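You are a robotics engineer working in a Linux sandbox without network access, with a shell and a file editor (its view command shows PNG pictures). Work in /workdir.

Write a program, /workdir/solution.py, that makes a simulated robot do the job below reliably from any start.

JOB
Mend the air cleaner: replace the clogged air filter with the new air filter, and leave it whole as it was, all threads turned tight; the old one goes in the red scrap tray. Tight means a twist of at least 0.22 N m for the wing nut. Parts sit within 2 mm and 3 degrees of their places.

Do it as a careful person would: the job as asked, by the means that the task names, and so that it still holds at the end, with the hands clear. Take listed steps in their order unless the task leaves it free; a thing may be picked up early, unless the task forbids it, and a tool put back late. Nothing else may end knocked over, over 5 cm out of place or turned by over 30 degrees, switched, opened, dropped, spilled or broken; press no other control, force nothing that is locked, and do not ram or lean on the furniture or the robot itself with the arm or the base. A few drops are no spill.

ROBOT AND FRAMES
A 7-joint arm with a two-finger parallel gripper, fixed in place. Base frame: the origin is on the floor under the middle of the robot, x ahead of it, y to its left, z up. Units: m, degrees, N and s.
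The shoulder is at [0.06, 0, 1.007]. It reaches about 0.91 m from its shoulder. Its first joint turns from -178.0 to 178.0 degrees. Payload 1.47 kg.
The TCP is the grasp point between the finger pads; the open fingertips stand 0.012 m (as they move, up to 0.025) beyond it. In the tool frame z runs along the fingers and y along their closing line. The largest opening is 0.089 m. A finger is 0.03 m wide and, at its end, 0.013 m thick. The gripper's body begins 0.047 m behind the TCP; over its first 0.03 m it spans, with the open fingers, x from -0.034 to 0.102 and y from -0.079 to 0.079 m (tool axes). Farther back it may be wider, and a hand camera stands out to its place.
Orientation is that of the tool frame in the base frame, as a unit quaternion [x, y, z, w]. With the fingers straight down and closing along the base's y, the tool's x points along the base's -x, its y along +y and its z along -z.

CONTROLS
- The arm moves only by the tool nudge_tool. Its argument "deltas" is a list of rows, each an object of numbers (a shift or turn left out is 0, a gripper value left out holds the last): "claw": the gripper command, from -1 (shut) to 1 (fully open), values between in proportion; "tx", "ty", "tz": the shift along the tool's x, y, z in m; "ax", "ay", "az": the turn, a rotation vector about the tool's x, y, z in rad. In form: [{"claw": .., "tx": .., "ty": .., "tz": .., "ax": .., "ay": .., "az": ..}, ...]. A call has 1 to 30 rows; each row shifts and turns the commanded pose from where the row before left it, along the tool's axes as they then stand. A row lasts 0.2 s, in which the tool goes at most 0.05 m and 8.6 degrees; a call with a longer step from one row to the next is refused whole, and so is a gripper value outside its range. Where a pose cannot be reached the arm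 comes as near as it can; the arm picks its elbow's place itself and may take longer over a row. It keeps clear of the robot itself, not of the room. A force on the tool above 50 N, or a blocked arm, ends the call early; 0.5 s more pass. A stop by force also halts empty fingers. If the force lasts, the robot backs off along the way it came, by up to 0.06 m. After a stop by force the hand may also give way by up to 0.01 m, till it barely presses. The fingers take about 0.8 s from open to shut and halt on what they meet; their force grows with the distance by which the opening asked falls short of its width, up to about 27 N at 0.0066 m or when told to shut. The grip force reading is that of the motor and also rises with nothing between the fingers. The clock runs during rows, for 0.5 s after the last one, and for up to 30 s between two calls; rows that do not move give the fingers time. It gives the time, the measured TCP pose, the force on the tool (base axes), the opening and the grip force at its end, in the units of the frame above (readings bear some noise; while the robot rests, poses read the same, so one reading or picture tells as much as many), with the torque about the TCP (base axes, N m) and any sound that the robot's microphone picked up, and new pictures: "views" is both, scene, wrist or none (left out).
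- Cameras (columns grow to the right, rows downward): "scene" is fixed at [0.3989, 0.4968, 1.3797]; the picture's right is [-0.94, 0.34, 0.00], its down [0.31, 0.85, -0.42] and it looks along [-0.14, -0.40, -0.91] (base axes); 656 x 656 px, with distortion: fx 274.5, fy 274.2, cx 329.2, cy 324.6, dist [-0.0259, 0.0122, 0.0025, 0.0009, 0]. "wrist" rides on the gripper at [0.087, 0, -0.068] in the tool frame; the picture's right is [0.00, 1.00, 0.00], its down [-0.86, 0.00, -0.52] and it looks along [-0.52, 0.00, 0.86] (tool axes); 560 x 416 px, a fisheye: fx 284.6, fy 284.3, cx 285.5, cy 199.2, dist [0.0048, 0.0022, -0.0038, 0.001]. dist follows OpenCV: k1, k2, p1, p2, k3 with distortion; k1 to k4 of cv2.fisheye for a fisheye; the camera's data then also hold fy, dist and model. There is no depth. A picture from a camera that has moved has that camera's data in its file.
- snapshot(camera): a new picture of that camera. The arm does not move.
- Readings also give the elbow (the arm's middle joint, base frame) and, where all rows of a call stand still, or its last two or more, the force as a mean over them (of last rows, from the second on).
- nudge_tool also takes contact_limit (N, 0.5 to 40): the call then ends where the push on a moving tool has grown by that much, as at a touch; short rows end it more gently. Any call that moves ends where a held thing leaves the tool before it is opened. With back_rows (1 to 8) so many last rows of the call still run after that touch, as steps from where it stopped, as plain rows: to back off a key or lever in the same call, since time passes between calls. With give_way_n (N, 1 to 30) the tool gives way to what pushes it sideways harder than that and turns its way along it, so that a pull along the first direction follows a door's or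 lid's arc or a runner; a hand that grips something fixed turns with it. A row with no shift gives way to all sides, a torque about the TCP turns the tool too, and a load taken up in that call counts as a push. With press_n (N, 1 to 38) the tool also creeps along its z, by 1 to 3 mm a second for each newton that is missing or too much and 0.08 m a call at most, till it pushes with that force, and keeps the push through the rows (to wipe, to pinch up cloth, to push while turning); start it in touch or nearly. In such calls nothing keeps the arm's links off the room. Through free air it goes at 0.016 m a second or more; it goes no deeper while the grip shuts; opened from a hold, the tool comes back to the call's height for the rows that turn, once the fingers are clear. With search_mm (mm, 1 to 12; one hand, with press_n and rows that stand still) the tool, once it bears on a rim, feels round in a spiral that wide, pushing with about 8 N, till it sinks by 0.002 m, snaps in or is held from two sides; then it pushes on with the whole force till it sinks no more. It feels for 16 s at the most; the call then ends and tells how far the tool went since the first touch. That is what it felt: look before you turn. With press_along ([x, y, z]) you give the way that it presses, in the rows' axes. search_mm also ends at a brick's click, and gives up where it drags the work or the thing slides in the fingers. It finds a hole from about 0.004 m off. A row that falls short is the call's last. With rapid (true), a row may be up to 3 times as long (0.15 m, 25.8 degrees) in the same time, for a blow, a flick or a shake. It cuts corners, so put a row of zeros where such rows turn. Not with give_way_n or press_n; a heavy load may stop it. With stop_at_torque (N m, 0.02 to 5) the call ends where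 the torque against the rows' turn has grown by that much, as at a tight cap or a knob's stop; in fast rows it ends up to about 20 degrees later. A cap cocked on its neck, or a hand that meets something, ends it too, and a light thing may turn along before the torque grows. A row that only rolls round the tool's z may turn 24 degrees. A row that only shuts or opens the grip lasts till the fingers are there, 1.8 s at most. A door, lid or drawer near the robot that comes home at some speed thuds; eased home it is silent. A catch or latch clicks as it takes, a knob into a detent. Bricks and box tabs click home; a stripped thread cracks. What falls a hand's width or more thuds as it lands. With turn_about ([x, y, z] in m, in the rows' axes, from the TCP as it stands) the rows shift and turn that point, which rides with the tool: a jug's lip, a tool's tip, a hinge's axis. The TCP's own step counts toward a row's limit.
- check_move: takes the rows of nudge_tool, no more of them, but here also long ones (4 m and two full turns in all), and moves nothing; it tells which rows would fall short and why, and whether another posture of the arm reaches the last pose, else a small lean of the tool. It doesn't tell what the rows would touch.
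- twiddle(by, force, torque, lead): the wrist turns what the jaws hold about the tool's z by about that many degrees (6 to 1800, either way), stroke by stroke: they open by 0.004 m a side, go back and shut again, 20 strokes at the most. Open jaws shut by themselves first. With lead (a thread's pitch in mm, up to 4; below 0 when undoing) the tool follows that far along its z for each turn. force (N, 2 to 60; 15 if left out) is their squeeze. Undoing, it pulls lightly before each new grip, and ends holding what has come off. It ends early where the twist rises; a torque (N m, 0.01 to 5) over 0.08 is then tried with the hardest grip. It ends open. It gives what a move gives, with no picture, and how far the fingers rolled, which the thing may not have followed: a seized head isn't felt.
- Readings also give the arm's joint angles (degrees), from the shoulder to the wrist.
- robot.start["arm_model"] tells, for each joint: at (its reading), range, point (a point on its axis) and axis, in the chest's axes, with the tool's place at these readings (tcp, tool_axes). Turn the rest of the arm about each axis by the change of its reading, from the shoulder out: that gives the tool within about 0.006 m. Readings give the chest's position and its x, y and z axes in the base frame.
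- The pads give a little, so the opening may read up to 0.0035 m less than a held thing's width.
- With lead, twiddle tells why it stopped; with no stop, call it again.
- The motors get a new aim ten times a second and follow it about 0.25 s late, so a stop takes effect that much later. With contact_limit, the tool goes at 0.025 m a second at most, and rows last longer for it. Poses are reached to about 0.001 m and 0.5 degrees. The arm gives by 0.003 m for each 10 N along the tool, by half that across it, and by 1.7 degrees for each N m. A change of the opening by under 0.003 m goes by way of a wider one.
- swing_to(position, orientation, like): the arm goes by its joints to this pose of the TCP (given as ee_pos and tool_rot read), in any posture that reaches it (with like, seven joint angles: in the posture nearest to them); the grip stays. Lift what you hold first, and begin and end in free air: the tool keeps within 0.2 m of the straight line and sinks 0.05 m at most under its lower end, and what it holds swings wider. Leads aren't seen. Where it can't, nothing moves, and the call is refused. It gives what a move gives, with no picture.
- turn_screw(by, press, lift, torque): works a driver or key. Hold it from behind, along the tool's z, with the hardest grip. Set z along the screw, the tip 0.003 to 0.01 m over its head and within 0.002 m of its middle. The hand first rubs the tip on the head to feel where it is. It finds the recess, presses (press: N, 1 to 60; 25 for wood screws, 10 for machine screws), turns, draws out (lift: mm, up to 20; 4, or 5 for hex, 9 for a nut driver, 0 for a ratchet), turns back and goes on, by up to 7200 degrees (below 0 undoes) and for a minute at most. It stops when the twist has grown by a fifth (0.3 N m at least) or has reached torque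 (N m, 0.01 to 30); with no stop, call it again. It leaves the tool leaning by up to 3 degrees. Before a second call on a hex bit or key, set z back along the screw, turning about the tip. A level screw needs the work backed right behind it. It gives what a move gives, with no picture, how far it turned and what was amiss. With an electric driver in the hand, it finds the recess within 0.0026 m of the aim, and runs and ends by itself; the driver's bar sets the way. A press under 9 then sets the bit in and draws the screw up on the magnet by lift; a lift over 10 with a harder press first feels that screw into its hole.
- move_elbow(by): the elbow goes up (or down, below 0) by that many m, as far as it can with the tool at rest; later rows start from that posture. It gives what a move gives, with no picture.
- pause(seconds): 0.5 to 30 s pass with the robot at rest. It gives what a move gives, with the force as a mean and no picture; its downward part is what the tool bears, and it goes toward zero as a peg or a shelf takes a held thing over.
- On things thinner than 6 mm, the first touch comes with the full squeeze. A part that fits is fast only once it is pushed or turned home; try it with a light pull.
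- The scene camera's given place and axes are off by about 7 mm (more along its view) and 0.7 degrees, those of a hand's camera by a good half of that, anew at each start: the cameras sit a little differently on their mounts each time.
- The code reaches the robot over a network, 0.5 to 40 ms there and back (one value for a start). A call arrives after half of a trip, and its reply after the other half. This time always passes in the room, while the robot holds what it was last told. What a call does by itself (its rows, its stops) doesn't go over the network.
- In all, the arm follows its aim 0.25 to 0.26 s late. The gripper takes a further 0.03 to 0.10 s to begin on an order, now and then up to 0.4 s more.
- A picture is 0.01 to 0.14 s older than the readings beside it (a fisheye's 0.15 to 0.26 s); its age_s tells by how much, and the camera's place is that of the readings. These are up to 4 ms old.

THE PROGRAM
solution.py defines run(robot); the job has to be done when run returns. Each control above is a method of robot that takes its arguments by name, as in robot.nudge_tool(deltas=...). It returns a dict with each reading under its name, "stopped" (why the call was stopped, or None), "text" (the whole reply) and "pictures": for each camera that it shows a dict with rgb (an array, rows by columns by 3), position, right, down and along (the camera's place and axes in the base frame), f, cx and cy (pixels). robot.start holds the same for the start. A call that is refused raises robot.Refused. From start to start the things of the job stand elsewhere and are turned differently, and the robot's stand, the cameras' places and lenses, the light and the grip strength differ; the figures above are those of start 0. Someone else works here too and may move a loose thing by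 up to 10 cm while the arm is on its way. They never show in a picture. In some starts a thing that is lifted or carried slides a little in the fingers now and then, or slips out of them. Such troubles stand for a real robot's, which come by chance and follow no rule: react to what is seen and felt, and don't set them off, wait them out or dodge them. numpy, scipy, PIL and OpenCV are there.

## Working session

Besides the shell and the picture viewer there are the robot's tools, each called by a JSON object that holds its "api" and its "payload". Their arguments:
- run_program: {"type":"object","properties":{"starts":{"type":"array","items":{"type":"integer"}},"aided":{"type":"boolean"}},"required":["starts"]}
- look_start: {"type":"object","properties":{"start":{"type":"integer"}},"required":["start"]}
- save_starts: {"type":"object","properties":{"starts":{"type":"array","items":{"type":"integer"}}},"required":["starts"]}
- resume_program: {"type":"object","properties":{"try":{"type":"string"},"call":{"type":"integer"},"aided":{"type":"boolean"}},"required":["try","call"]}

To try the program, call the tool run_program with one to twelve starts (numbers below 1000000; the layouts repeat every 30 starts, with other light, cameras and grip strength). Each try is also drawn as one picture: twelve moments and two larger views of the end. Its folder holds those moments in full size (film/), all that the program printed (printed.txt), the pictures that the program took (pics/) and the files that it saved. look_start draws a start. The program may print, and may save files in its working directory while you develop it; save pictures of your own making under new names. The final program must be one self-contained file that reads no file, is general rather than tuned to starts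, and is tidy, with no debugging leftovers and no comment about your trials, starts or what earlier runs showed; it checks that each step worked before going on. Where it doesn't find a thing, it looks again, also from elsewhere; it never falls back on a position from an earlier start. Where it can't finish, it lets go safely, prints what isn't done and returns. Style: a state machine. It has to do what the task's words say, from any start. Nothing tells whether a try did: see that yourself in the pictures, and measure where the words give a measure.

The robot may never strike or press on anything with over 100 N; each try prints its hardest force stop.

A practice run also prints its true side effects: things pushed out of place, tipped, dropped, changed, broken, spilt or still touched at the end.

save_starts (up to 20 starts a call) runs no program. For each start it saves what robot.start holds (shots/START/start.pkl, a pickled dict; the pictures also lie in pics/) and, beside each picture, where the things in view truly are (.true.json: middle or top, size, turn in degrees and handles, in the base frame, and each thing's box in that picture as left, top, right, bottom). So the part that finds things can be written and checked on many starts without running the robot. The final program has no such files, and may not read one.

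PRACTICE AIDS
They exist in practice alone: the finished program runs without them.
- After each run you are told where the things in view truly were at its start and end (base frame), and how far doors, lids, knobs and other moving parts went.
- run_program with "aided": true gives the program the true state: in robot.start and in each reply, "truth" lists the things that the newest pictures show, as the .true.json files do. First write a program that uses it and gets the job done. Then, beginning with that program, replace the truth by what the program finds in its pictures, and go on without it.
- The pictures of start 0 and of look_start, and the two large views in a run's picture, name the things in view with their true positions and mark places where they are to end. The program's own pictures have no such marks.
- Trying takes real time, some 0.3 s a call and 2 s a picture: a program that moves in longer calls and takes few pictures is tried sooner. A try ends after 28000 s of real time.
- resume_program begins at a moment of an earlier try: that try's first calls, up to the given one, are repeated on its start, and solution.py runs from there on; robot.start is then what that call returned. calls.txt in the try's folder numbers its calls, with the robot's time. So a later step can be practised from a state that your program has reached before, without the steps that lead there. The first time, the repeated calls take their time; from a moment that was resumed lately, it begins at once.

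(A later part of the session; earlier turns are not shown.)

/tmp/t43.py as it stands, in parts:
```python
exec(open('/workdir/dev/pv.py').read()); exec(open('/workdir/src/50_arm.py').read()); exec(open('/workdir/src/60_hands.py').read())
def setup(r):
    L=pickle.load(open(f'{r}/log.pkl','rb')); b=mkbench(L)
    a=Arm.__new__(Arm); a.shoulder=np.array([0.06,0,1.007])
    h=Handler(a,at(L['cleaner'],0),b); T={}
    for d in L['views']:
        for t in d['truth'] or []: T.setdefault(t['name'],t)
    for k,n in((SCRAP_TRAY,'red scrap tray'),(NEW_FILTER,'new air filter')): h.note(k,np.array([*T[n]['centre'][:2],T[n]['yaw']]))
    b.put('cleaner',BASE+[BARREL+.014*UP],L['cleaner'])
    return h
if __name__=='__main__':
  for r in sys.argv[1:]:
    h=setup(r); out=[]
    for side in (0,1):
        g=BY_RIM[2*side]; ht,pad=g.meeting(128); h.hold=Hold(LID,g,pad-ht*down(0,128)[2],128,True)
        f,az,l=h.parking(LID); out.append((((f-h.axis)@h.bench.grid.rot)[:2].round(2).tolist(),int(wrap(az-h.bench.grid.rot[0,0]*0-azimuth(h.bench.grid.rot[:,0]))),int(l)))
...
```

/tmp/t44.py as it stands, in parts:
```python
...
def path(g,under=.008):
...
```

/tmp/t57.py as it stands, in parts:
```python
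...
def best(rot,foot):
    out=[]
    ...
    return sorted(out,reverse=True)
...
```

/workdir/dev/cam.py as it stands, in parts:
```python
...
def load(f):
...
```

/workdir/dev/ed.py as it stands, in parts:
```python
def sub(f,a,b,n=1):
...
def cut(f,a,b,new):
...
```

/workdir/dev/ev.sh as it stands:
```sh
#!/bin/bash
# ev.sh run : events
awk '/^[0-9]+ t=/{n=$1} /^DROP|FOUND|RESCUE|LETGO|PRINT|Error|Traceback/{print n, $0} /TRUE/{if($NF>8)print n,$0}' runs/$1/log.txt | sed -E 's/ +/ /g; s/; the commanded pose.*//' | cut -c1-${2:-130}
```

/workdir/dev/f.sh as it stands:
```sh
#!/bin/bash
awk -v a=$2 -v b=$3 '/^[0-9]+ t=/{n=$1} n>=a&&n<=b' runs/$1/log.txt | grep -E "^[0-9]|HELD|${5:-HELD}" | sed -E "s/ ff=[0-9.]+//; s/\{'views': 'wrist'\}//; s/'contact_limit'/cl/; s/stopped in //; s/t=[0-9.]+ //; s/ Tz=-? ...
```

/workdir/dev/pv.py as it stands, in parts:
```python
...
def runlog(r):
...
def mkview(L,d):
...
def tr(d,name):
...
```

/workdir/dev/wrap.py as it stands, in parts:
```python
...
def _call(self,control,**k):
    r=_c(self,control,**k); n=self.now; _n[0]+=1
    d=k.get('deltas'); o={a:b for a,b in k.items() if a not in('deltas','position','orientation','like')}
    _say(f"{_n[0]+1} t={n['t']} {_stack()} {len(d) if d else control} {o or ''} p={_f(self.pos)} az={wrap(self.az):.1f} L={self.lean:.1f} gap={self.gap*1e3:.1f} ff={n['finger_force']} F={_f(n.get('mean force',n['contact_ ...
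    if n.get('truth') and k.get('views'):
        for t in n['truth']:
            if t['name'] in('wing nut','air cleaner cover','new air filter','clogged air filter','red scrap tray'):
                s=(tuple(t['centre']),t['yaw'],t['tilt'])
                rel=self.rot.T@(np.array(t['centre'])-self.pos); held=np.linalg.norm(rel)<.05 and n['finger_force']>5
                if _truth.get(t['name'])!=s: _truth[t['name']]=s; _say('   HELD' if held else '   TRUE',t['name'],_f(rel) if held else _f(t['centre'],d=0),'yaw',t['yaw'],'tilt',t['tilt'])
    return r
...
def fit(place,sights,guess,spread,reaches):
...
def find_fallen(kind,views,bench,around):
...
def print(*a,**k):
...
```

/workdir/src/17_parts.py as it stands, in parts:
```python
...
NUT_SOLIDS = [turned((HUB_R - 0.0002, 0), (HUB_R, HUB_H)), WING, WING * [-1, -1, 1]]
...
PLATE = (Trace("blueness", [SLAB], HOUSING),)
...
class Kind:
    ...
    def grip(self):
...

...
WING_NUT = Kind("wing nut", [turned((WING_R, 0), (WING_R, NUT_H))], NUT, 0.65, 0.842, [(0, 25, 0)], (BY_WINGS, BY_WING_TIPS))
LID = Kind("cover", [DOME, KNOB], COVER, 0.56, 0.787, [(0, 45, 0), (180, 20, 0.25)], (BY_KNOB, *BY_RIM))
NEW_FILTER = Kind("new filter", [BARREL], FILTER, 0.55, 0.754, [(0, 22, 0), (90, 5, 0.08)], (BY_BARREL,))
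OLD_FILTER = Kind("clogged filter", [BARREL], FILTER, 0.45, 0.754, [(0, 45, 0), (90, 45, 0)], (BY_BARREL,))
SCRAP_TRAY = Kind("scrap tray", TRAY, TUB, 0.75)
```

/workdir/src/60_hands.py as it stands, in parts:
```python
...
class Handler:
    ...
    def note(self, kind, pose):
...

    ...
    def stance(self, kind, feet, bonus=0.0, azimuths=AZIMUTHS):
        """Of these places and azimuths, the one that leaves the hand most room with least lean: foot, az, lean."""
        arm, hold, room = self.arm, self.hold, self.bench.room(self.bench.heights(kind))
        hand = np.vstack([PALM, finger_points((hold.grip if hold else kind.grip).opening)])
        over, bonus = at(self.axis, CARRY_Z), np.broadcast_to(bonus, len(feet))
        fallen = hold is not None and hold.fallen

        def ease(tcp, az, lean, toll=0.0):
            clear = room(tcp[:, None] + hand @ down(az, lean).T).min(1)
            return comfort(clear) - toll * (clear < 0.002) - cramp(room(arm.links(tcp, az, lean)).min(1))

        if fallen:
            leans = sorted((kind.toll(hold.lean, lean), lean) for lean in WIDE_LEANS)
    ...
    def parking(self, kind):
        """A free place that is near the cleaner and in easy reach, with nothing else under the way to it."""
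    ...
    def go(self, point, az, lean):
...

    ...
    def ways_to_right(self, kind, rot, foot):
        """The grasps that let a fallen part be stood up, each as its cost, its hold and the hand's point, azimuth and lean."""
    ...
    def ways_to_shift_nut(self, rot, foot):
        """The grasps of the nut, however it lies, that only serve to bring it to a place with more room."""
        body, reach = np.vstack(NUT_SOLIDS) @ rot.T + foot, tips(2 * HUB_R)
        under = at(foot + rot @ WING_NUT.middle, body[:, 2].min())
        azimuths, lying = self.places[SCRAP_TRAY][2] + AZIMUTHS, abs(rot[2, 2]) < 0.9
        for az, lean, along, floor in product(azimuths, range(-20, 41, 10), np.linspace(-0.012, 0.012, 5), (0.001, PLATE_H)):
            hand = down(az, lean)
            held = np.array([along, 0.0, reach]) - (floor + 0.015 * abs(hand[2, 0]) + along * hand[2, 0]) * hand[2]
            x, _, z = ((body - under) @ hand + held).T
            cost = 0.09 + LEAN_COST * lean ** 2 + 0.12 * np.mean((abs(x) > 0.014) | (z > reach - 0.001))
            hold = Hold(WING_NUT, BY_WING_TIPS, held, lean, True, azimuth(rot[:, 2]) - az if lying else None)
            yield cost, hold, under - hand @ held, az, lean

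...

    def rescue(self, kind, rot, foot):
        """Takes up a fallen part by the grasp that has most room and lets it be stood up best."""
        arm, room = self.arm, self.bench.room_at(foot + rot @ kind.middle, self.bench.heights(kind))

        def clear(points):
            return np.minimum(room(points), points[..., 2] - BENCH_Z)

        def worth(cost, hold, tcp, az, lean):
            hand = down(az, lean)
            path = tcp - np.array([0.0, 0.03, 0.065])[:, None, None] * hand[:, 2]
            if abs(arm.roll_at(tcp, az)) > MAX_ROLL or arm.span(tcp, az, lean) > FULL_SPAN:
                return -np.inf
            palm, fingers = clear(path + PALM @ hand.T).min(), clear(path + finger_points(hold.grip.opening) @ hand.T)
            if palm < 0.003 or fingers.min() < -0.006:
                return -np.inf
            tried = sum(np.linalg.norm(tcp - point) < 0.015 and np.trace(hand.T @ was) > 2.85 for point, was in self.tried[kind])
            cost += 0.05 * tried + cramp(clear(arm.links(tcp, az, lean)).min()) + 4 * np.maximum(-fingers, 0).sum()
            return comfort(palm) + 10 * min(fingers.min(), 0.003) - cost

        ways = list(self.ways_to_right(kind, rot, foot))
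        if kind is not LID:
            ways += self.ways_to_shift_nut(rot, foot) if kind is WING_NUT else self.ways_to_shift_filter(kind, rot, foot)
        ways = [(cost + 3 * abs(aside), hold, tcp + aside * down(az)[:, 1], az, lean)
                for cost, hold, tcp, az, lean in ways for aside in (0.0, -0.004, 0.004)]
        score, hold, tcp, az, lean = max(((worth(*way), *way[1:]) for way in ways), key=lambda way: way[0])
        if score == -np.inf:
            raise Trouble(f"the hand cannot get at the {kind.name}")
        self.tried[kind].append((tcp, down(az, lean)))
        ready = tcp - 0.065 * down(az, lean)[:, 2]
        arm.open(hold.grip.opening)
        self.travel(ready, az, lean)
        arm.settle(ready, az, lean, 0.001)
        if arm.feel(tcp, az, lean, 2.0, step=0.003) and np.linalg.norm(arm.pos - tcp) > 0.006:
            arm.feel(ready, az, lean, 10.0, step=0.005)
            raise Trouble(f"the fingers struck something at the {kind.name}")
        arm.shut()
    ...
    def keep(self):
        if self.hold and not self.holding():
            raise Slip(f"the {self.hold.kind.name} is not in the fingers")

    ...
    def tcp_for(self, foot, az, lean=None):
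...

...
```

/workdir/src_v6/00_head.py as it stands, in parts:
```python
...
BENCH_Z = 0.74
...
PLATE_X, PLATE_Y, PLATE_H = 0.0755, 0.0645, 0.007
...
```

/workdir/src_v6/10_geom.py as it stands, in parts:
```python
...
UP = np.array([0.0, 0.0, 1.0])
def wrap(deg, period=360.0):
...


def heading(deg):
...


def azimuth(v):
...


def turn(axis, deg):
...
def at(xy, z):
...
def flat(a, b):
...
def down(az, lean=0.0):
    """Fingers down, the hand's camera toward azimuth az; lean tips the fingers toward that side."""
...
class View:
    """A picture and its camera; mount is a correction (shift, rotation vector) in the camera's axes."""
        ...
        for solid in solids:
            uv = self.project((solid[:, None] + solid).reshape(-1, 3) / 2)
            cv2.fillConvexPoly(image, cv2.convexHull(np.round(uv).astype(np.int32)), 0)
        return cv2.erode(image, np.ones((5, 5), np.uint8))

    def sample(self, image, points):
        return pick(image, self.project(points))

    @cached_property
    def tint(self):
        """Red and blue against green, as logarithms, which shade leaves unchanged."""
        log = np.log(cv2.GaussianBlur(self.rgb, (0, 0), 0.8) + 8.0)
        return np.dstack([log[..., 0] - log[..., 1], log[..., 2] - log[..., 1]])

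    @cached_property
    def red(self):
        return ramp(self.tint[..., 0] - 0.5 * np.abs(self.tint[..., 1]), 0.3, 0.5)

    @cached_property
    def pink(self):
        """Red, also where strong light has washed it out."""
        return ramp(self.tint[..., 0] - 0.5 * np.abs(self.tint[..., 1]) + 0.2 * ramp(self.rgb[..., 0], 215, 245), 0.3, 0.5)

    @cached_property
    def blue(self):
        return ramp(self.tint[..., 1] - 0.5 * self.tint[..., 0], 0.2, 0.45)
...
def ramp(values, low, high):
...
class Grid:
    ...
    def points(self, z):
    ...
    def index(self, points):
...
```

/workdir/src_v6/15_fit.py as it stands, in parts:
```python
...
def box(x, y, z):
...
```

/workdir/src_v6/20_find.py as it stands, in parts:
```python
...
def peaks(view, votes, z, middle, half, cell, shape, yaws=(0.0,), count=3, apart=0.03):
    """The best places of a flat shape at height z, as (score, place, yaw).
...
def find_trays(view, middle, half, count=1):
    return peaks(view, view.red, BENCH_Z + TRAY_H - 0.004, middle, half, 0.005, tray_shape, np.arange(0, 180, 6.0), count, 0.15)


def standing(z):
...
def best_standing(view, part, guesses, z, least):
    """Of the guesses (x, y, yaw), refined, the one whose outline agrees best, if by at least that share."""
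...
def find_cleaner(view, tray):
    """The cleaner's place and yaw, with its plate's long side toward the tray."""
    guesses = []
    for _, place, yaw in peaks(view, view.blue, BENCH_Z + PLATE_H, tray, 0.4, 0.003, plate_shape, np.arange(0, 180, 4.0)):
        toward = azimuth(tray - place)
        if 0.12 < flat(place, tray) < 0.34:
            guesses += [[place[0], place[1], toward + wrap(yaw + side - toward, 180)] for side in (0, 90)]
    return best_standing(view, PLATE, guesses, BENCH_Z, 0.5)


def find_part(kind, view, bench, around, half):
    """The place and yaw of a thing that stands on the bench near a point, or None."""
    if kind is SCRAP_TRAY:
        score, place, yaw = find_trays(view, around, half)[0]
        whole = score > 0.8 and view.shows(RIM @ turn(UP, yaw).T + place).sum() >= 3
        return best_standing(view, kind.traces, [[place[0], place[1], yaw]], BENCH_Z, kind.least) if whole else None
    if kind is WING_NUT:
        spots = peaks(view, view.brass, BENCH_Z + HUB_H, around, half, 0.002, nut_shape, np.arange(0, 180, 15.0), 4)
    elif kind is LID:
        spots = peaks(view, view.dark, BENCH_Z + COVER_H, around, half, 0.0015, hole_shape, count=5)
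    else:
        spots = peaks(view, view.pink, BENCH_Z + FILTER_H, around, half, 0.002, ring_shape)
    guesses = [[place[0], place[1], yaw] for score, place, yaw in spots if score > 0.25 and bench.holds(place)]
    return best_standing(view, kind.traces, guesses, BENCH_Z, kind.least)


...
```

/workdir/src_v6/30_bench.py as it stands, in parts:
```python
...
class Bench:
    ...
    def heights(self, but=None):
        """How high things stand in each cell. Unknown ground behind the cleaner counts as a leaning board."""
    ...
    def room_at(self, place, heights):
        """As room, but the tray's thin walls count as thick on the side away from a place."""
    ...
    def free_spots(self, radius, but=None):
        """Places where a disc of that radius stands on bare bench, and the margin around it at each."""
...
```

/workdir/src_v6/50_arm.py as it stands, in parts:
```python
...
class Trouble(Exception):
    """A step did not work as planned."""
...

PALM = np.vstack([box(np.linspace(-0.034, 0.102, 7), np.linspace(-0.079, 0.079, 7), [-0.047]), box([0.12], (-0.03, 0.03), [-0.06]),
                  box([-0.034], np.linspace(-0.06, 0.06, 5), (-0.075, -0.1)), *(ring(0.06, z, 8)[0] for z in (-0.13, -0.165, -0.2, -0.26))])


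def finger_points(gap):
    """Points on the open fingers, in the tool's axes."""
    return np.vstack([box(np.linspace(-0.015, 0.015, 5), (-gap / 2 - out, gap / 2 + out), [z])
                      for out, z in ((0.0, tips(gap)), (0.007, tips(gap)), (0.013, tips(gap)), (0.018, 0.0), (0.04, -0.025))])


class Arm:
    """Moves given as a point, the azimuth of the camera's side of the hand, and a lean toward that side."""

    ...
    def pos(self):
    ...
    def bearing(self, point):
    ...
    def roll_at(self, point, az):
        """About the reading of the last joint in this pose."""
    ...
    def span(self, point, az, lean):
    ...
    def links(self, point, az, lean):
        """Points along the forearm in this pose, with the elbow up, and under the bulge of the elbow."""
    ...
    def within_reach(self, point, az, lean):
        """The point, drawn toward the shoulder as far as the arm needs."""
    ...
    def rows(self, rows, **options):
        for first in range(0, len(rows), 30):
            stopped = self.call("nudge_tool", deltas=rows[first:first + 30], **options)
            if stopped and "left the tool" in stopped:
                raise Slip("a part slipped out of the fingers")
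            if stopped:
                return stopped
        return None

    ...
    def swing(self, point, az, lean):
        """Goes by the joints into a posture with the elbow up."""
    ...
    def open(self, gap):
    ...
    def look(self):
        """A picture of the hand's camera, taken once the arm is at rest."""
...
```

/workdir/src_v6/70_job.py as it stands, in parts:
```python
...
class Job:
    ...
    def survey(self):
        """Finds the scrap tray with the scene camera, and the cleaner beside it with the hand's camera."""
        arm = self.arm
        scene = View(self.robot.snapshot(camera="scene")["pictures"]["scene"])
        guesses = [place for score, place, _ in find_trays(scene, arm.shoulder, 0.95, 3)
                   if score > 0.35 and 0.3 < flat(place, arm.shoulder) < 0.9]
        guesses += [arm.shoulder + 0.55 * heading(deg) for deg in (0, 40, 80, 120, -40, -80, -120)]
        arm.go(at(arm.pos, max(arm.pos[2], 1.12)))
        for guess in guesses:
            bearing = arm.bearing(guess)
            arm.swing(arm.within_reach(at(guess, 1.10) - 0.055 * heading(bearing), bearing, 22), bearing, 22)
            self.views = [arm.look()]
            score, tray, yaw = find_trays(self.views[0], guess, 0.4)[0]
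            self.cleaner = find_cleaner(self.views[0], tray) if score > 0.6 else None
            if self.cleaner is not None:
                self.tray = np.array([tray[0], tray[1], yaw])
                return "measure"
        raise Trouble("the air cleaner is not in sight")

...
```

```bash
cd /workdir; cat > /tmp/t74.py <<'EOF'
exec(open('/tmp/t43.py').read().split("if __name__")[0])
K={x.name:x for x in (WING_NUT,LID,NEW_FILTER,OLD_FILTER,SCRAP_TRAY)}
r=sys.argv[1]; h=setup('runs/'+r); b=h.bench; arm=h.arm; LL=runlog(r); kind=WING_NUT
print('shoulder',((arm.shoulder-h.axis)@b.grid.rot*1e3).round())
for call in sys.argv[2:]:
    ds=[d for d in LL['views'] if 'drop' in d and d['call']<=int(call)][-3:]
    t=next(tr(d,'wing nut') for d in ds if tr(d,'wing nut'))
    vs=[mkview(LL,d) for d in ds]
    b.things={K.get(n,n):s for n,s in ds[0]['drop'][2].items()}
    rot,foot,m=find_fallen(kind,vs,b,ds[0]['drop'][1]); c=foot+rot@kind.middle
    print(call,((c-h.axis)@b.grid.rot*1e3).round(),'toward',round(wrap(azimuth(rot[:,2])-LL['cleaner'][2])),'rel bearing',round(wrap(arm.bearing(c)-azimuth(rot[:,2]))),'far',round(flat(c,arm.shoulder),3))
    room=b.room_at(c,b.heights(kind)); clear=lambda p:np.minimum(room(p),p[...,2]-BENCH_Z)
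    rows=[]
    for cost,hold,tcp,az,lean in h.ways_to_right(kind,rot,foot):
        hand=down(az,lean); path=tcp-np.array([0,.03,.065])[:,None,None]*hand[:,2]
        rows.append([cost*1e3,kind.grips.index(hold.grip),hold.lean,lean,arm.roll_at(tcp,az),arm.span(tcp,az,lean)*1e3,clear(path+PALM@hand.T).min()*1e3,clear(path+finger_points(hold.grip.opening)@hand.T).min()*1e3,clear(arm.links(tcp,az,lean)).min()*1e3])
    rows=np.array(rows); ok=abs(rows[:,4])<=145
    rows=rows[ok]; rows=rows[np.argsort(rows[:,0])]
    keep=[]; 
    for x in rows:
        if not any(abs(x[3]-y[3])<1 and abs(wrap(x[4]-y[4]))<40 for y in keep): keep.append(x)
    print('  cost grip against lean roll span palm fingers links'); print(np.array(keep[:6]).round().astype(int))
EOF
python3 /tmp/t74.py 046_start118 203 229 258 283 309 362 414
```

```text
shoulder [ 192.  621. 1007.]
203 [101.  10. 747.] toward -84 rel bearing -15 far 0.618
  cost grip against lean roll span palm fingers links
[[ 36   1  60 -30 -14 695 -20 -18 -17]
 [ 36   1  55 -35 -14 717 -28 -19 -28]
 [ 37   1  65 -25 -14 672  -9 -15 -33]
 [ 37   1  50 -40 -14 739 -28 -21 -42]
 [ 38   1  45 -45 -14 760 -28 -21 -33]
 [ 39   1  70 -20 -14 649  -3 -15 -32]]
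229 [ 98. -79. 747.] toward 138 rel bearing 124 far 0.706
  cost grip against lean roll span palm fingers links
[[ 40   1  60 -30 123 563 -34  -7  63]
 [ 40   1  55 -35 123 557 -35  -8  54]
 [ 40   1 -55  35 -57 557  -7  -8  54]
 [ 41   1  50 -40 123 552 -36  -9  45]
 [ 41   1 -50  40 -57 552 -10  -9  45]
 [ 41   1  65 -25 123 570 -24  -5  72]]
258 [-116.   70.  747.] toward -77 rel bearing -42 far 0.632
  cost grip against lean roll span palm fingers links
[[ 41   1  60 -30 -41 677 -23 -15 -41]
 [ 41   1  55 -35 -41 696 -23 -14 -33]
 [ 41   1 -55  35 139 696 -16 -14 -33]
 [ 42   1 -50  40 139 714 -18 -14 -21]
 [ 42   1  65 -25 -41 658 -18 -15 -21]
 [ 42   1  50 -40 -41 714 -28 -14 -21]]
283 [101.  65. 747.] toward -80 rel bearing -19 far 0.564
  cost grip against lean roll span palm fingers links
[[ 39   1  60 -30 -18 637 -20 -18  14]
 [ 39   1  55 -35 -18 659 -28 -18 -42]
 [ 40   1  50 -40 -18 681 -28 -18 -30]
 [ 40   1  65 -25 -18 615 -15 -15  58]
 [ 42   1  45 -45 -18 701 -28 -18 -19]
 [ 42   1  70 -20 -18 592 -18 -13  78]]
309 [283. -88. 747.] toward 65 rel bearing -148 far 0.716
  cost grip against lean roll span palm fingers links
[[  43    1  -55   35   33  519    6   -8   14]
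 [  44    1  -50   40   33  510    2   -9    8]
 [  45    1   55  -35 -131  545   -1   -8   12]
 [  45    1   60  -30 -132  553    7   -7   22]
 [  45    1  -45   45   33  503   -7  -10    0]
 [  46    1   50  -40 -131  539  -14   -9    3]]
362 [ 73. -91. 748.] toward 38 rel bearing -138 far 0.723
  cost grip against lean roll span palm fingers links
[[  43    1  -55   35   44  543    8   -7   46]
 [  43    1   60  -30 -137  552  -20   -6   54]
 [  43    1   55  -35 -136  543  -28   -7   46]
 [  44    1   65  -25 -137  563  -10   -5   62]
 [  44    1  -50   40   44  536    2   -9   39]
 [  44    1   50  -40 -136  536  -28   -9   39]]
414 [-97.  -8. 747.] toward -26 rel bearing -89 far 0.692
  cost grip against lean roll span palm fingers links
[[ 41   1  60 -30 -87 636 -18 -11   5]
 [ 41   1  55 -35 -87 641 -20 -14 -15]
 [ 41   1 -55  35  93 641  -7 -14 -15]
 [ 42   1  50 -40 -87 647 -28 -17 -30]
 [ 42   1 -50  40  93 647 -13 -17 -30]
 [ 42   1  65 -25 -87 631 -15  -8  21]]
```

```bash
cd /workdir; python3 - <<'EOF'
s=open('/tmp/t74.py').read()
s=s.replace("rows=rows[ok]; rows=rows[np.argsort(rows[:,0])]","rows=rows[ok]; bad=rows[:,0]+2*np.maximum(rows[:,5]-634,0)+4*np.maximum(8-rows[:,6],0)+10*np.maximum(1-rows[:,7],0)+2*np.maximum(55-rows[:,8],0); rows=rows[np.argsort(bad)]").replace("keep[:6]","keep[:3]")
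open('/tmp/t74.py','w').write(s)
EOF
python3 /tmp/t74.py 046_start118 203 229 258 283 309 335 362 414 440 546 634 772
```

```text
shoulder [ 192.  621. 1007.]
203 [101.  10. 747.] toward -84 rel bearing -15 far 0.618
  cost grip against lean roll span palm fingers links
[[ 51   1  80 -10   0 603   1 -13  73]
 [ 56   1  85  -5   0 579  -1 -12  78]
 [ 47   1  75 -15   0 628   2 -13  41]]
229 [ 98. -79. 747.] toward 138 rel bearing 124 far 0.706
  cost grip against lean roll span palm fingers links
[[ 55   1  85  -5 123 611   2   0  62]
 [ 50   1  80 -10 123 599   2   0  72]
 [ 46   1  75 -15 123 588  -3  -2  77]]
258 [-116.   70.  747.] toward -77 rel bearing -42 far 0.632
  cost grip against lean roll span palm fingers links
[[ 59   1  85  -5 -56 577  -3  -9  78]
 [ 86   1  90   0 -56 563   3 -10  76]
 [ 54   1  80 -10 -56 591 -10  -9  78]]
283 [101.  65. 747.] toward -80 rel bearing -19 far 0.564
  cost grip against lean roll span palm fingers links
[[ 53   1  80 -10  -4 548  -7  -9  78]
 [ 58   1  85  -5  -4 524  -6  -9  78]
 [ 49   1  75 -15  -4 573  -8 -10  78]]
309 [283. -88. 747.] toward 65 rel bearing -148 far 0.716
  cost grip against lean roll span palm fingers links
[[  51    1   75  -15 -132  586   16   -3   58]
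 [  55    1   80  -10 -132  600   17   -3   68]
 [  60    1   85   -5 -132  615   15   -3   56]]
335 [100. -29. 747.] toward -78 rel bearing -20 far 0.657
  cost grip against lean roll span palm fingers links
[[ 58   1  85  -5  -5 618   4 -12  56]
 [ 86   1  90   0  -5 594  -1 -12  78]
 [113   1  95   5  -5 571  -3 -12  78]]
362 [ 73. -91. 748.] toward 38 rel bearing -138 far 0.723
  cost grip against lean roll span palm fingers links
[[  58    1   85   -5 -137  620    4   -3   47]
 [  53    1   80  -10 -137  604   -1   -2   64]
 [  46    1  -55   35   59  575    8   -7   60]]
414 [-97.  -8. 747.] toward -26 rel bearing -89 far 0.692
  cost grip against lean roll span palm fingers links
[[  54    1   80  -10 -102  606    1   -3   68]
 [  56    1   85   -5  -87  618    2   -2   53]
 [  50    1   75  -15 -102  603   -3   -3   68]]
440 [ 254. -105.  748.] toward 24 rel bearing -109 far 0.729
  cost grip against lean roll span palm fingers links
[[  45    1   65  -25 -108  622   21   -5   32]
 [  47    1   70  -20 -108  626   20   -5   30]
 [  44    1   60  -30 -108  620   11   -6   26]]
546 [140. -97. 747.] toward 144 rel bearing 122 far 0.721
  cost grip against lean roll span palm fingers links
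[[ 43   1 -55  35 -75 614   8 -14  34]
 [ 53   1  80 -10 136 603   5 -15  65]
 [ 67   1 -60  30 -75 615  14 -14  39]]
634 [ 213. -101.  748.] toward 25 rel bearing -114 far 0.723
  cost grip against lean roll span palm fingers links
[[  47    1   70  -20 -112  612   -1  -18   51]
 [  50    1   75  -15 -112  618   -1  -19   46]
 [  45    1   65  -25 -112  607   -8  -18   54]]
772 [-273.   72.  747.] toward 5 rel bearing -135 far 0.72
  cost grip against lean roll span palm fingers links
[[  53    1   85   -5 -134  619    0    1   46]
 [  48    1   80  -10 -134  604    1    0   48]
 [  44    1   75  -15 -134  589   -1   -2   45]]
```

```bash
cd /workdir; for r in $(ls runs | grep -E "^0(22|23|25|36|46)_"); do e=$(dev/ev.sh $r 90 | grep -E "slipped|not in the fingers" | head -5 | sed -E 's/PRINT //; s/a part slipped out of the fingers/slip/; s/is not in the fingers/gone/' | tr '\n' ';'); f=$(dev/ev.sh $r 90 | grep TRUE | head -1 | cut -d' ' -f3-); [ -n "$e" ] && echo "$r $e | $f | $(dev/ev.sh $r | tail -1 | cut -c1-20)"; done | cut -c1-220
```

```text
022_start61 256 start_nut: the wing nut gone; |  | 402 PRINT The air cl
022_start62 157 scrap_old: slip; |  | 385 PRINT The air cl
022_start68 228 fit_cover: slip; |  | 415 PRINT The air cl
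022_start71 257 start_nut: the wing nut gone;287 start_nut: slip;304 recover: slip; | wing nut [338 563 746] yaw -110.0 tilt 123 | 514 PRINT The air cl
023_start73 158 scrap_old: slip;269 start_nut: slip;538 recover: the wing nut gone;585 recover: slip;754 start_nut: slip; | clogged air filter [564 362 794] yaw 112.0 tilt 67 | 822 PRINT Not done: 
025_start73 106 unscrew: slip;169 scrap_old: slip;306 start_nut: slip; |  | 454 PRINT The air cl
025_start74 142 remove_cover: slip; |  | 405 PRINT The air cl
025_start90 282 start_nut: slip; |  | 445 PRINT The air cl
025_start92 117 unscrew: slip; |  | 403 PRINT The air cl
025_start93 150 remove_cover: slip; | air cleaner cover [490 484 767] yaw -131.0 tilt 180 | 427 PRINT Not done: 
036_start101 121 unscrew: the wing nut gone;323 recover: the wing nut gone;649 start_nut: slip;673 start_nut: slip;695 recover: slip; | wing nut [141 674 746] yaw -132.0 tilt 123 | 930 PRINT The air cl
036_start102 268 start_nut: slip; |  | 418 PRINT The air cl
036_start105 191 fit_filter: slip;238 start_nut: slip; |  | 397 PRINT The air cl
036_start94 299 tighten: slip; |  | 414 PRINT The air cl
036_start97 196 fit_filter: slip;260 fit_cover: slip; |  | 453 PRINT The air cl
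046_start118 116 unscrew: slip;370 recover: the wing nut gone; | wing nut [684 223 747] yaw 129.0 tilt 90 | 1047 PRINT The air c
046_start121 267 start_nut: slip; |  | 417 PRINT The air cl
046_start122 124 unscrew: slip;191 fit_filter: slip; |  | 432 PRINT The air cl
046_start124 247 start_nut: the wing nut gone; |  | 409 PRINT The air cl
046_start125 142 remove_cover: the cover gone;163 scrap_old: the clogged filter gone; |  | 398 PRINT The air cl
```

```bash
cd /workdir; cat > /tmp/e2.py <<'EOF'
exec(open('/workdir/dev/ed.py').read())
cut('10_geom.py','''    @cached_property
    def red(self):''','''    @cached_property
    def brass(self):''','''    @cached_property
    def red(self):
        """Red, also where strong light has washed it out."""
        return ramp(self.tint[..., 0] - 0.5 * np.abs(self.tint[..., 1]) + 0.2 * ramp(self.rgb[..., 0], 215, 245), 0.3, 0.5)

    @cached_property
    def blue(self):
        return ramp(self.tint[..., 1] - 0.5 * self.tint[..., 0], 0.13, 0.3)

''')
sub('20_find.py','view.pink','view.red'); sub('30_bench.py','view.pink','view.red')
cut('20_find.py','''    guesses = []
    for _, place, yaw in peaks(view, view.blue''','''def find_part(''','''    spots = peaks(view, view.blue, BENCH_Z + PLATE_H, tray, 0.4, 0.003, plate_shape, np.arange(0, 180, 4.0), 20)
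    spots = [(place, yaw, azimuth(tray - place)) for _, place, yaw in spots if 0.12 < flat(place, tray) < 0.34][:6]
    guesses = [[*place[:2], toward + wrap(yaw + side - toward, 180)] for place, yaw, toward in spots for side in (0, 90)]
    return best_standing(view, PLATE, guesses, BENCH_Z, 0.5)


''')
cut('70_job.py','''        guesses = [place for score, place, _ in find_trays(scene''','''            self.views = [arm.look()]''','''        reds = [(arm.bearing(place), flat(place, arm.shoulder)) for score, place, _ in find_trays(scene, arm.shoulder, 0.95, 3) if score > 0.35]
        stops = [(bearing + aside, far) for aside in (0, 15, -15) for bearing, far in reds if 0.3 < far < 0.9]
        stops += [(bearing, 0.55) for bearing in (0, 35, 70, 100, 50, 15, -20, -50, -80, -110, -65, -35)]
        arm.go(at(arm.pos, max(arm.pos[2], 1.12)))
        for bearing, far in stops:
            guess = arm.shoulder + far * heading(bearing)
            try:
                arm.swing(arm.within_reach(at(guess, 1.10) - 0.055 * heading(bearing), bearing, 22), bearing, 22)
            except self.robot.Refused:
                continue
''')
cut('60_hands.py','''    def rescue(self, kind, rot, foot):''','''        arm, room = self.arm, self.bench.room_at''','''    def plan_rescue(self, kind, rot, foot):
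        """The grasp of a fallen part that has most room and lets it be stood up best: hold, point, azimuth and lean."""
''')
sub('60_hands.py','''        score, hold, tcp, az, lean = max(((worth(*way), *way[1:]) for way in ways), key=lambda way: way[0])
        if score == -np.inf:
            raise Trouble(f"the hand cannot get at the {kind.name}")
''','''        best = max(ways, key=lambda way: worth(*way))
        if worth(*best) == -np.inf:
            raise Trouble(f"the hand cannot get at the {kind.name}")
        return best[1:]

    def rescue(self, kind, rot, foot):
        """Takes up a fallen part."""
        arm = self.arm
        hold, tcp, az, lean = self.plan_rescue(kind, rot, foot)
''')
EOF
python3 /tmp/e2.py; grep -n "pink" src/*; cat > /tmp/t75.py <<'EOF'
exec(open('/workdir/dev/pv.py').read())
rows=[]
for s,p,f,fing,t,c,n in pickle.load(open('/tmp/survey.pkl','rb')):
    v=View(dict(p,rgb=cv2.imread(f)[:,:,::-1].copy()),None,fing)
    (score,tray,yaw),(s2,_,_)=find_trays(v,at(t['centre'],.74),0.4,2)
    spots = peaks(v, v.blue, BENCH_Z + PLATE_H, tray, 0.4, 0.003, plate_shape, np.arange(0, 180, 4.0), 20)
    spots=[x for x in spots if .12<flat(x[1],tray)<.34]
    rank=next((k for k,x in enumerate(spots) if flat(x[1],c['centre'])<.02),-1)
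    cl=find_cleaner(v,tray); q=fit(standing(BENCH_Z),[(v,PLATE)],cl,[.01,.01,15],(2,))[1] if cl is not None else 0
    sp=load(f.rsplit('/',1)[0]+'/001_scene.png') if 0 else None
    rows.append([s,score,s2,flat(tray,t['centre'])*1e3,rank,spots[rank][0],-1 if cl is None else flat(cl,c['centre'])*1e3,q])
rows=np.array(rows); np.set_printoptions(precision=2)
print('start, tray score, second, err, plate rank, score, err, agree'); print(np.percentile(rows,[0,5,50,95,100],axis=0)); print(rows[(rows[:,4]!=0)|(rows[:,7]<.7)|(rows[:,6]>12)])
EOF
time python3 /tmp/t75.py; cat dev/cam.py
```

```text
start, tray score, second, err, plate rank, score, err, agree
[[ 60.     0.95   0.     0.     0.     0.25   0.54   0.66]
 [ 63.45   0.96   0.     0.     0.     0.37   0.94   0.71]
 [ 94.5    0.98   0.18   5.     0.     0.47   4.47   0.97]
 [125.55   0.99   0.3    7.07   0.     0.54   9.84   1.  ]
 [129.     0.99   0.31  11.18   0.     0.55  13.03   1.  ]]
[[ 69.     0.96   0.18   0.     0.     0.54   4.43   0.69]
 [ 71.     0.96   0.24   7.07   0.     0.51   5.39   0.66]
 [ 89.     0.98   0.05  11.18   0.     0.51  13.03   0.95]
 [111.     0.95   0.19   7.07   0.     0.45   5.74   0.69]
 [124.     0.95   0.13   7.07   0.     0.53   5.69   0.67]]
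import json,numpy as np,cv2,pickle
np.set_printoptions(precision=4, suppress=True, linewidth=160)
def load(f):
    d=json.load(open(f.replace('.png','.json'))); d['rgb']=cv2.imread(f)[:,:,::-1].copy(); return d
def project(d,P):
    R=np.array([d['right'],d['down'],d['along']]); q=(np.asarray(P)-np.array(d['position']))@R.T
    k=d['dist']
    if d['model']=='fisheye':
        r=np.hypot(q[...,0],q[...,1])+1e-12; t=np.arctan2(r,q[...,2]); t2=t*t
        s=t*(1+t2*(k[0]+t2*(k[1]+t2*(k[2]+t2*k[3]))))/r; x,y=q[...,0]*s,q[...,1]*s
    else:
        z=np.maximum(q[...,2],1e-3); a,b=q[...,0]/z,q[...,1]/z; r2=a*a+b*b; g=1+r2*(k[0]+r2*(k[1]+r2*k[4]))
        x=a*g+2*k[2]*a*b+k[3]*(r2+2*a*a); y=b*g+k[2]*(r2+2*b*b)+2*k[3]*a*b
    return np.stack([d['f']*x+d['cx'],d['fy']*y+d['cy']],-1)
def true(i):
    T={}
    for c in('scene','wrist'):
        for th in json.load(open(f'/workdir/shots/{i}/pics/000_{c}.true.json'))['things']: T[th['name']]=th
    return T
real	4m58.649s
user	5m13.498s
sys	0m4.023s
```

```bash
cd /workdir; cat > /tmp/t76.py <<'EOF'
exec(open('/tmp/t43.py').read().split("if __name__")[0])
import os
# model clearances at the logged touches
for r,p,az,lean in [('042_start86',(125.8,546.9,807.3),-164.9,54.8),('042_start86',(333.7,549.8,831.9),-30.2,55.1),('042_start87',(174.1,672.4,820.7),149.8,49.7),('042_start87',(182.6,633.9,829.8),165.1,45)]+eval(sys.argv[1]):
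    h=setup('runs/'+r); room=h.bench.room(h.bench.heights()); p=np.array(p)/1e3
    a=room(p+PALM@down(az,lean).T); print(r,((p-h.axis)@h.bench.grid.rot*1e3).round(),'az',round(wrap(az-azimuth(h.bench.grid.rot[:,0]))),'roll',round(h.arm.roll_at(p,az)),'palm',round(a.min()*1e3),PALM[a.argmin()].round(3),'links',(room(h.arm.links(p,az,lean))*1e3).round())
EOF
dev/f.sh 046_start118 784 812 130 | grep -E "touch|elbow"; dev/f.sh 042_start86 626 641 130 | grep -E "touch"; for r in 042_start86 042_start87 042_start110; do dev/ev.sh $r | grep -B1 -E "LETGO lean (4|5|6)[0-9]"; done; dev/f.sh 042_start86 672 679 130 | grep -E "touch"; dev/f.sh 042_start87 505 510 130 | grep -E "touch";  dev/f.sh 042_start87 714 719 130 | grep -E "touch"; dev/f.sh 042_start110 295 301 130 | grep -E "touch"
```

```text
786 park/set_down/travel move_elbow {'by': 0.2} p=[512.0 330.4 905.2] az=149.8 L=55.0 gap=16.0 F=[-1.1 -0.5 0.3] q3=42 q7=-119 
798 park/set_down/travel move_elbow {'by': 0.2} p=[654.1 193.7 905.5] az=-75.0 L=49.8 gap=15.7 F=[0.5 0.5 -1.2] q3=-21 q7=115 
805 lower/feel 3 {cl: 2.0} p=[654.2 193.1 774.3] az=-75.4 L=35.0 gap=15.7 F=[0.9 -0.5 0.8] q3=-15 q7=118 STOP row 3: touch
666 RESCUE wing nut grip 1 against 95 lean 5 gap 37.5
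678 LETGO lean 45 of 95
499 RESCUE wing nut grip 1 against 85 lean -5 gap 10.2
510 LETGO lean 45 of 85
--
707 RESCUE wing nut grip 1 against 85 lean -5 gap 37.4
719 LETGO lean 45 of 85
289 RESCUE wing nut grip 1 against 85 lean -5 gap 37.5
301 LETGO lean 60 of 85
```

```bash
cd /workdir; dev/f.sh 046_start118 784 812 200 | grep -E "travel/feel"; dev/f.sh 042_start86 626 641 200 | grep -E "travel/feel";  dev/f.sh 042_start86 672 679 200 | grep -E "set_down/feel"; dev/f.sh 042_start87 505 510 200 | grep -E "set_down/feel";  dev/f.sh 042_start87 714 719 200 | grep -E "set_down/feel"; dev/f.sh 042_start110 295 301 200 | grep -E "feel"; python3 /tmp/t76.py "[]"
```

```text
787 park/set_down/travel/feel 21 {cl: 5.0} p=[510.5 331.9 807.8] az=150.3 L=54.9 gap=16.0 F=[0.1 0.7 -0.8] q3=40 q7=-125 STOP row 21: touch
799 park/set_down/travel/feel 20 {cl: 5.0} p=[654.3 193.1 824.4] az=-74.9 L=49.8 gap=15.7 F=[0.0 0.0 0.5] q3=-19 q7=121 STOP row 18: touch
629 park/set_down/travel/feel 21 {cl: 5.0} p=[126.6 548.0 809.7] az=-164.8 L=54.9 gap=10.7 F=[-0.1 0.7 -0.7] q3=18 q7=-134 STOP row 21: touch
640 park/set_down/travel/feel 21 {cl: 5.0} p=[353.6 596.8 827.5] az=0.3 L=55.0 gap=9.9 F=[0.4 -2.3 -1.5] Tz=0.15 q3=-24 q7=118 STOP row 18: touch
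678 park/set_down/feel 23 {cl: 2.0} p=[126.4 671.2 795.0] az=45.0 L=45.0 gap=37.5 F=[-0.1 -0.3 0.3] q3=-20 q7=109 STOP row 7: touch
510 park/set_down/feel 23 {cl: 2.0} p=[182.9 594.1 800.3] az=164.8 L=45.1 gap=10.2 F=[-1.3 -1.1 1.5] q3=19 q7=-121 STOP row 5: touch
719 park/set_down/feel 23 {cl: 2.0} p=[175.4 663.4 776.0] az=15.2 L=45.0 gap=37.4 F=[-0.3 -0.1 0.0] q3=-26 q7=108 STOP row 18: touch
299 park/set_down/travel/feel 21 {cl: 5.0} p=[578.2 -9.2 803.2] az=104.7 L=59.9 gap=37.5 F=[-0.1 0.7 0.0] q3=14 q7=-139 
301 park/set_down/feel 24 {cl: 2.0} p=[577.5 -9.1 771.0] az=104.6 L=59.9 gap=37.5 F=[1.0 -0.9 0.6] q3=14 q7=-141 STOP row 18: touch
042_start86 [104.  68. 807.] az 15 roll -112 palm 6 [-0.034  0.03  -0.075] links [151. 127. 104.  80.  61.  64.  78.  76.  81.]
042_start86 [-104.   65.  832.] az 150 roll 94 palm 15 [-0.06  0.   -0.13] links [171. 175. 148. 121.  94.  82.  78.  77.  73.]
042_start87 [105. -58. 821.] az -30 roll -69 palm 16 [-0.06  0.   -0.13] links [138. 115.  92.  71.  63.  78.  78.  81.  99.]
042_start87 [ 97. -19. 830.] az -15 roll -86 palm 18 [-0.034  0.    -0.047] links [159. 135. 110.  85.  78.  78.  77.  82. 100.]
```

```bash
cd /workdir; cat > /tmp/e3.py <<'EOF'
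exec(open('/workdir/dev/ed.py').read())
cut('50_arm.py','PALM = np.vstack(','def finger_points','''PALM = np.vstack([box(np.linspace(-0.034, 0.102, 7), np.linspace(-0.079, 0.079, 7), [-0.047]),
                  box([0.12], (-0.03, 0.03), [-0.06]), box([-0.034], np.linspace(-0.06, 0.06, 5), [-0.075])])
CUFF, CUFF_R = box([0], [0], np.linspace(-0.12, -0.245, 6)), 0.06


def palm_room(room, tcps, hand):
    """How far the hand's body, so turned, stays from things with the TCP at each of these points."""
    palm, cuff = (room(tcps[:, None] + points @ hand.T).min(1) for points in (PALM, CUFF))
    return np.minimum(palm, cuff - CUFF_R)


''')
sub('60_hands.py','''        hand = np.vstack([PALM, finger_points((hold.grip if hold else kind.grip).opening)])
''','''        fingers = finger_points((hold.grip if hold else kind.grip).opening)
''')
sub('60_hands.py','''            clear = room(tcp[:, None] + hand @ down(az, lean).T).min(1)
''','''            hand = down(az, lean)
            clear = np.minimum(palm_room(room, tcp, hand), room(tcp[:, None] + fingers @ hand.T).min(1))
''')
sub('60_hands.py','''            path = tcp - np.array([0.0, 0.03, 0.065])[:, None, None] * hand[:, 2]''','''            path = tcp - np.array([0.0, 0.03, 0.065])[:, None] * hand[:, 2]''')
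sub('60_hands.py','''clear(path + PALM @ hand.T).min(), clear(path + finger_points(hold.grip.opening) @ hand.T)''','''palm_room(clear, path, hand).min(), clear(path[:, None] + finger_points(hold.grip.opening) @ hand.T)''')
EOF
python3 /tmp/e3.py; cat > /tmp/t77.py <<'EOF'
# offline chain simulation of righting the nut
exec(open('/tmp/t43.py').read().split("if __name__")[0])
import os,re
RUNS={}
for r in sorted(os.listdir('runs')):
    m=re.match(r'(036|046|043|042|041|025|022|023)_start(\d+)',r)
    if m and r!='046_start128' and os.path.exists(f'runs/{r}/log.pkl'): RUNS[int(m[2])%30]=r
def lying(c,toward,tilt):
    rot=turn(UP,toward-90)@turn([1,0,0],-tilt); body=(np.vstack(NUT_SOLIDS)-WING_NUT.middle)@rot.T
    mid=at(c,BENCH_Z-body[:,2].min()); return rot,mid-rot@WING_NUT.middle
def chain(h,rot,foot,rng,verbose):
    steps=[]; h.tried.clear()
    for n in range(8):
        h.hold=None
        try: hold,tcp,az,lean=h.plan_rescue(WING_NUT,rot,foot)
        except Trouble: return steps+['X']
        h.tried[WING_NUT].append((tcp,down(az,lean)))
        H=down(az,lean); h.hold=hold; rel=H.T@rot; relf=H.T@(foot-tcp); h.arm.now={'finger_gap':0.017 if hold.again is not None or hold.lean==lean else 0.037}
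        try: f,az2,lean2=h.parking(WING_NUT)
        except Trouble: return steps+['P']
        t2=h.tcp_for(f,az2,lean2); H2=down(az2,lean2); room=h.bench.room(h.bench.heights(WING_NUT))
        cl=min(palm_room(room,t2[None],H2)[0],room(t2+finger_points(.052)@H2.T).min()); lk=room(h.arm.links(t2,az2,lean2)).min()
        r2=H2@rel; tilt=np.degrees(np.arccos(r2[2,2])); c=t2+H2@relf+r2@WING_NUT.middle
        bad='!' if cl<0.002 else '~' if lk<0.05 else ''
        steps.append(f"{lean:.0f}>{lean2:.0f}{bad}"+(f"@{np.round((c-h.axis)@h.bench.grid.rot*100)[:2].astype(int).tolist()}t{tilt:.0f}" if verbose else ''))
        if tilt<42: return steps+[f'UP{tilt:.0f}']
        rot,foot=lying(c+rng.normal(0,.002,3),azimuth(r2[:,2])+rng.normal(0,6),90 if tilt<110 else 123 if tilt<150 else 180)
    return steps+['LONG']
if __name__=='__main__':
  part,of=int(sys.argv[1]),int(sys.argv[2]); tilt=int(sys.argv[3])
  for lay,r in sorted(RUNS.items()):
    if len(sys.argv)>4:
        if str(lay) not in sys.argv[4].split(','): continue
    elif lay%of!=part: continue
    h=setup('runs/'+r); rng=np.random.default_rng(lay)
    f,az,l=h.parking(LID); h.note(LID,np.array([f[0],f[1],0]))
    out=[]
    for k in range(2):
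        spots,m=h.bench.free_spots(0.02); spots=spots[np.linalg.norm((spots-h.axis)[:,:2],axis=1)<.18]
        out.append(' '.join(chain(h,*lying(spots[rng.integers(len(spots))],rng.uniform(0,360),tilt),rng,len(sys.argv)>4)))
    print(lay,np.round((h.arm.shoulder-h.axis)@h.bench.grid.rot*100)[:2].astype(int).tolist(),' | '.join(out),flush=True)
EOF
cat > dev/chain.sh <<'EOF'
#!/bin/bash
cd /workdir; export OMP_NUM_THREADS=1 OPENBLAS_NUM_THREADS=1
python3 /tmp/t77.py 0 2 ${1:-90} > /tmp/c0.txt & python3 /tmp/t77.py 1 2 ${1:-90} > /tmp/c1.txt; wait
cat /tmp/c0.txt /tmp/c1.txt | sort -n > /tmp/c.txt; cat /tmp/c.txt
echo "steps $(grep -o '>' /tmp/c.txt | wc -l) up $(grep -o UP /tmp/c.txt | wc -l) long $(grep -o LONG /tmp/c.txt | wc -l) X $(grep -oE ' (X|P)' /tmp/c.txt | wc -l) touch $(grep -o '!' /tmp/c.txt | wc -l) link $(grep -o '~' /tmp/c.txt | wc -l)"
EOF
chmod +x dev/chain.sh; time dev/chain.sh
```

```text
Still running in the background as job /tmp/bash_jobs.1000/c9de7c233ed0 (pid 10602).
```

```bash
cat /tmp/c0.txt /tmp/c1.txt | sort -n
```

```text
0 [23, -53] 0>0 -5>60 UP25 | 0>0 -5>60 UP25
1 [3, 62] 10>5 5>55 0>0 0>10 -5>60~ UP25 | 10>10 5>55 UP40
2 [22, -49] 0>0 -5>60 UP25 | 0>0 -5>60 UP25
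3 [17, 61] 10>10 -5>60~ UP25 | 20>10 -5>60~ UP29
4 [13, -49] 10>10 -5>60 UP25 | 10>15 -5>60 UP29
5 [3, 62] 10>10 -5>60 UP25 | 10>5 -5>60 UP25
6 [33, 57] 20>20 -5>60~ UP29 | 20>20 -5>60~ UP29
7 [28, 56] -5>60 UP29 | -5>60 UP25
8 [27, 57] 10>10 -5>60 UP29 | 20>20 -5>60 UP25
9 [23, 55] -5>60 UP25 | 10>0 -5>60 UP25
10 [29, 57] 10>10 -5>60~ UP25 | X
11 [17, 62] 20>20 -5>60 UP25 | 20>10 -5>60 UP29
12 [-25, -54] -5>60 UP29 | 0>0 -5>60 UP25
13 [19, 62] 10>10 -5>55~ UP30 | 20>10 -5>55~ UP30
14 [18, 61] 20>20 -5>60~ UP25 | -10>5~ -5>60~ UP29
15 [28, 57] 10>10 -5>60 UP25 | 20>10 -5>60 UP25
16 [29, 57] 20>10 -5>60~ UP29 | 20>25 -5>60~ UP29
17 [38, -38] 5>70 UP25 | 10>10 -5>60 UP25
18 [28, -37] 0>0 -5>60 UP25 | -5>60 UP29
19 [-1, -64] 0>5 -5>60 UP25 | 0>0 -5>60 UP25
20 [28, 56] 10>10 -5>60 UP25 | 10>0 -5>60 UP25
21 [12, -59] -5>60 UP29 | -5>60 UP29
22 [34, 57] 0>-15 -5>60~ UP25 | 10>10~ -5>60~ UP25
23 [18, 61] 20>10 -5>60~ UP25 | 20>20 -10>55~ UP25
24 [23, 55] 10>10 -5>60 UP25 | 20>0 -5>60 UP25
25 [32, -49] 0>0 -5>60 UP29 | -5>60 UP25
26 [17, 62] 20>15 -5>60~ UP25 | 20>20 -5>60~ UP25
27 [22, 62] 30>25 -5>60~ UP25 | -10>10 -5>60~ UP25
29 [28, -58] 0>0 -5>60 UP25 | 0>0 -5>60 UP25
```

```bash
cd /workdir; sleep 45; cat /tmp/bash_jobs.1000/c9de7c233ed0/stdout | tail -3;  cat /tmp/bash_jobs.1000/c9de7c233ed0/stderr; python3 /tmp/t77.py 0 1 90 28; dev/f.sh 046_start118 186 199 150 | grep -E "HELD|look|set_down/feel|shut"
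```

```text
28 [19, 62] 10>0 10>10 0>0 0>0 0>-20 0>-15 -10>55~ UP25 | -10>55~ UP29
29 [28, -58] 0>0 -5>60 UP25 | 0>0 -5>60 UP25
steps 116 up 59 long 0 X 1 touch 0 link 24

real	10m25.314s
user	19m16.828s
sys	0m34.027s
28 [19, 62] 10>0@[-10, 2]t91 10>10@[10, -1]t90 0>0@[10, 7]t90 0>0@[11, 3]t90 0>-20@[10, -5]t97 0>-15@[27, -10]t104 -10>55~@[10, -5]t25 UP25 | -10>55~@[10, -4]t29 UP29
186 rescue/shut 3 p=[684.6 221.4 769.3] az=-48.5 L=10.3 gap=16.8 F=[0.0 -0.1 0.0] q3=-21 q7=67 
189 rescue/lift/check_hold/look 1 p=[685.2 221.1 905.8] az=-48.5 L=10.3 gap=16.8 F=[-0.1 0.2 0.1] q3=-23 q7=67 
 HELD wing nut [-5.4 -1.2 21.2] yaw 124.0 tilt 90
191 park/carry/check_hold/look 1 p=[557.1 369.6 905.2] az=-29.9 L=9.9 gap=16.8 F=[0.3 -0.2 -0.1] q3=-17 q7=69 
 HELD wing nut [-5.1 -1.9 21.7] yaw 142.0 tilt 90
193 park/set_down/check_hold/look 1 p=[555.4 371.3 792.6] az=-29.9 L=9.9 gap=16.8 F=[-0.2 -0.1 -0.0] q3=-17 q7=69 
 HELD wing nut [-4.9 -1.2 21.1] yaw 142.0 tilt 90
194 park/set_down/feel 23 {cl: 2.0} p=[555.2 370.8 768.8] az=-30.0 L=9.9 gap=16.8 F=[0.4 0.0 -1.2] q3=-17 q7=69 STOP row 14: touch
198 search/look_round/travel/go/go 4 p=[560.6 379.3 964.9] az=-37.9 L=0.0 gap=51.5 F=[-0.3 0.0 0.0] q3=-17 q7=70 
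199 search/look_round/look 1 p=[560.5 379.3 964.9] az=-37.9 L=0.0 gap=51.5 F=[-0.0 0.3 -0.1] q3=-17 q7=70 
```

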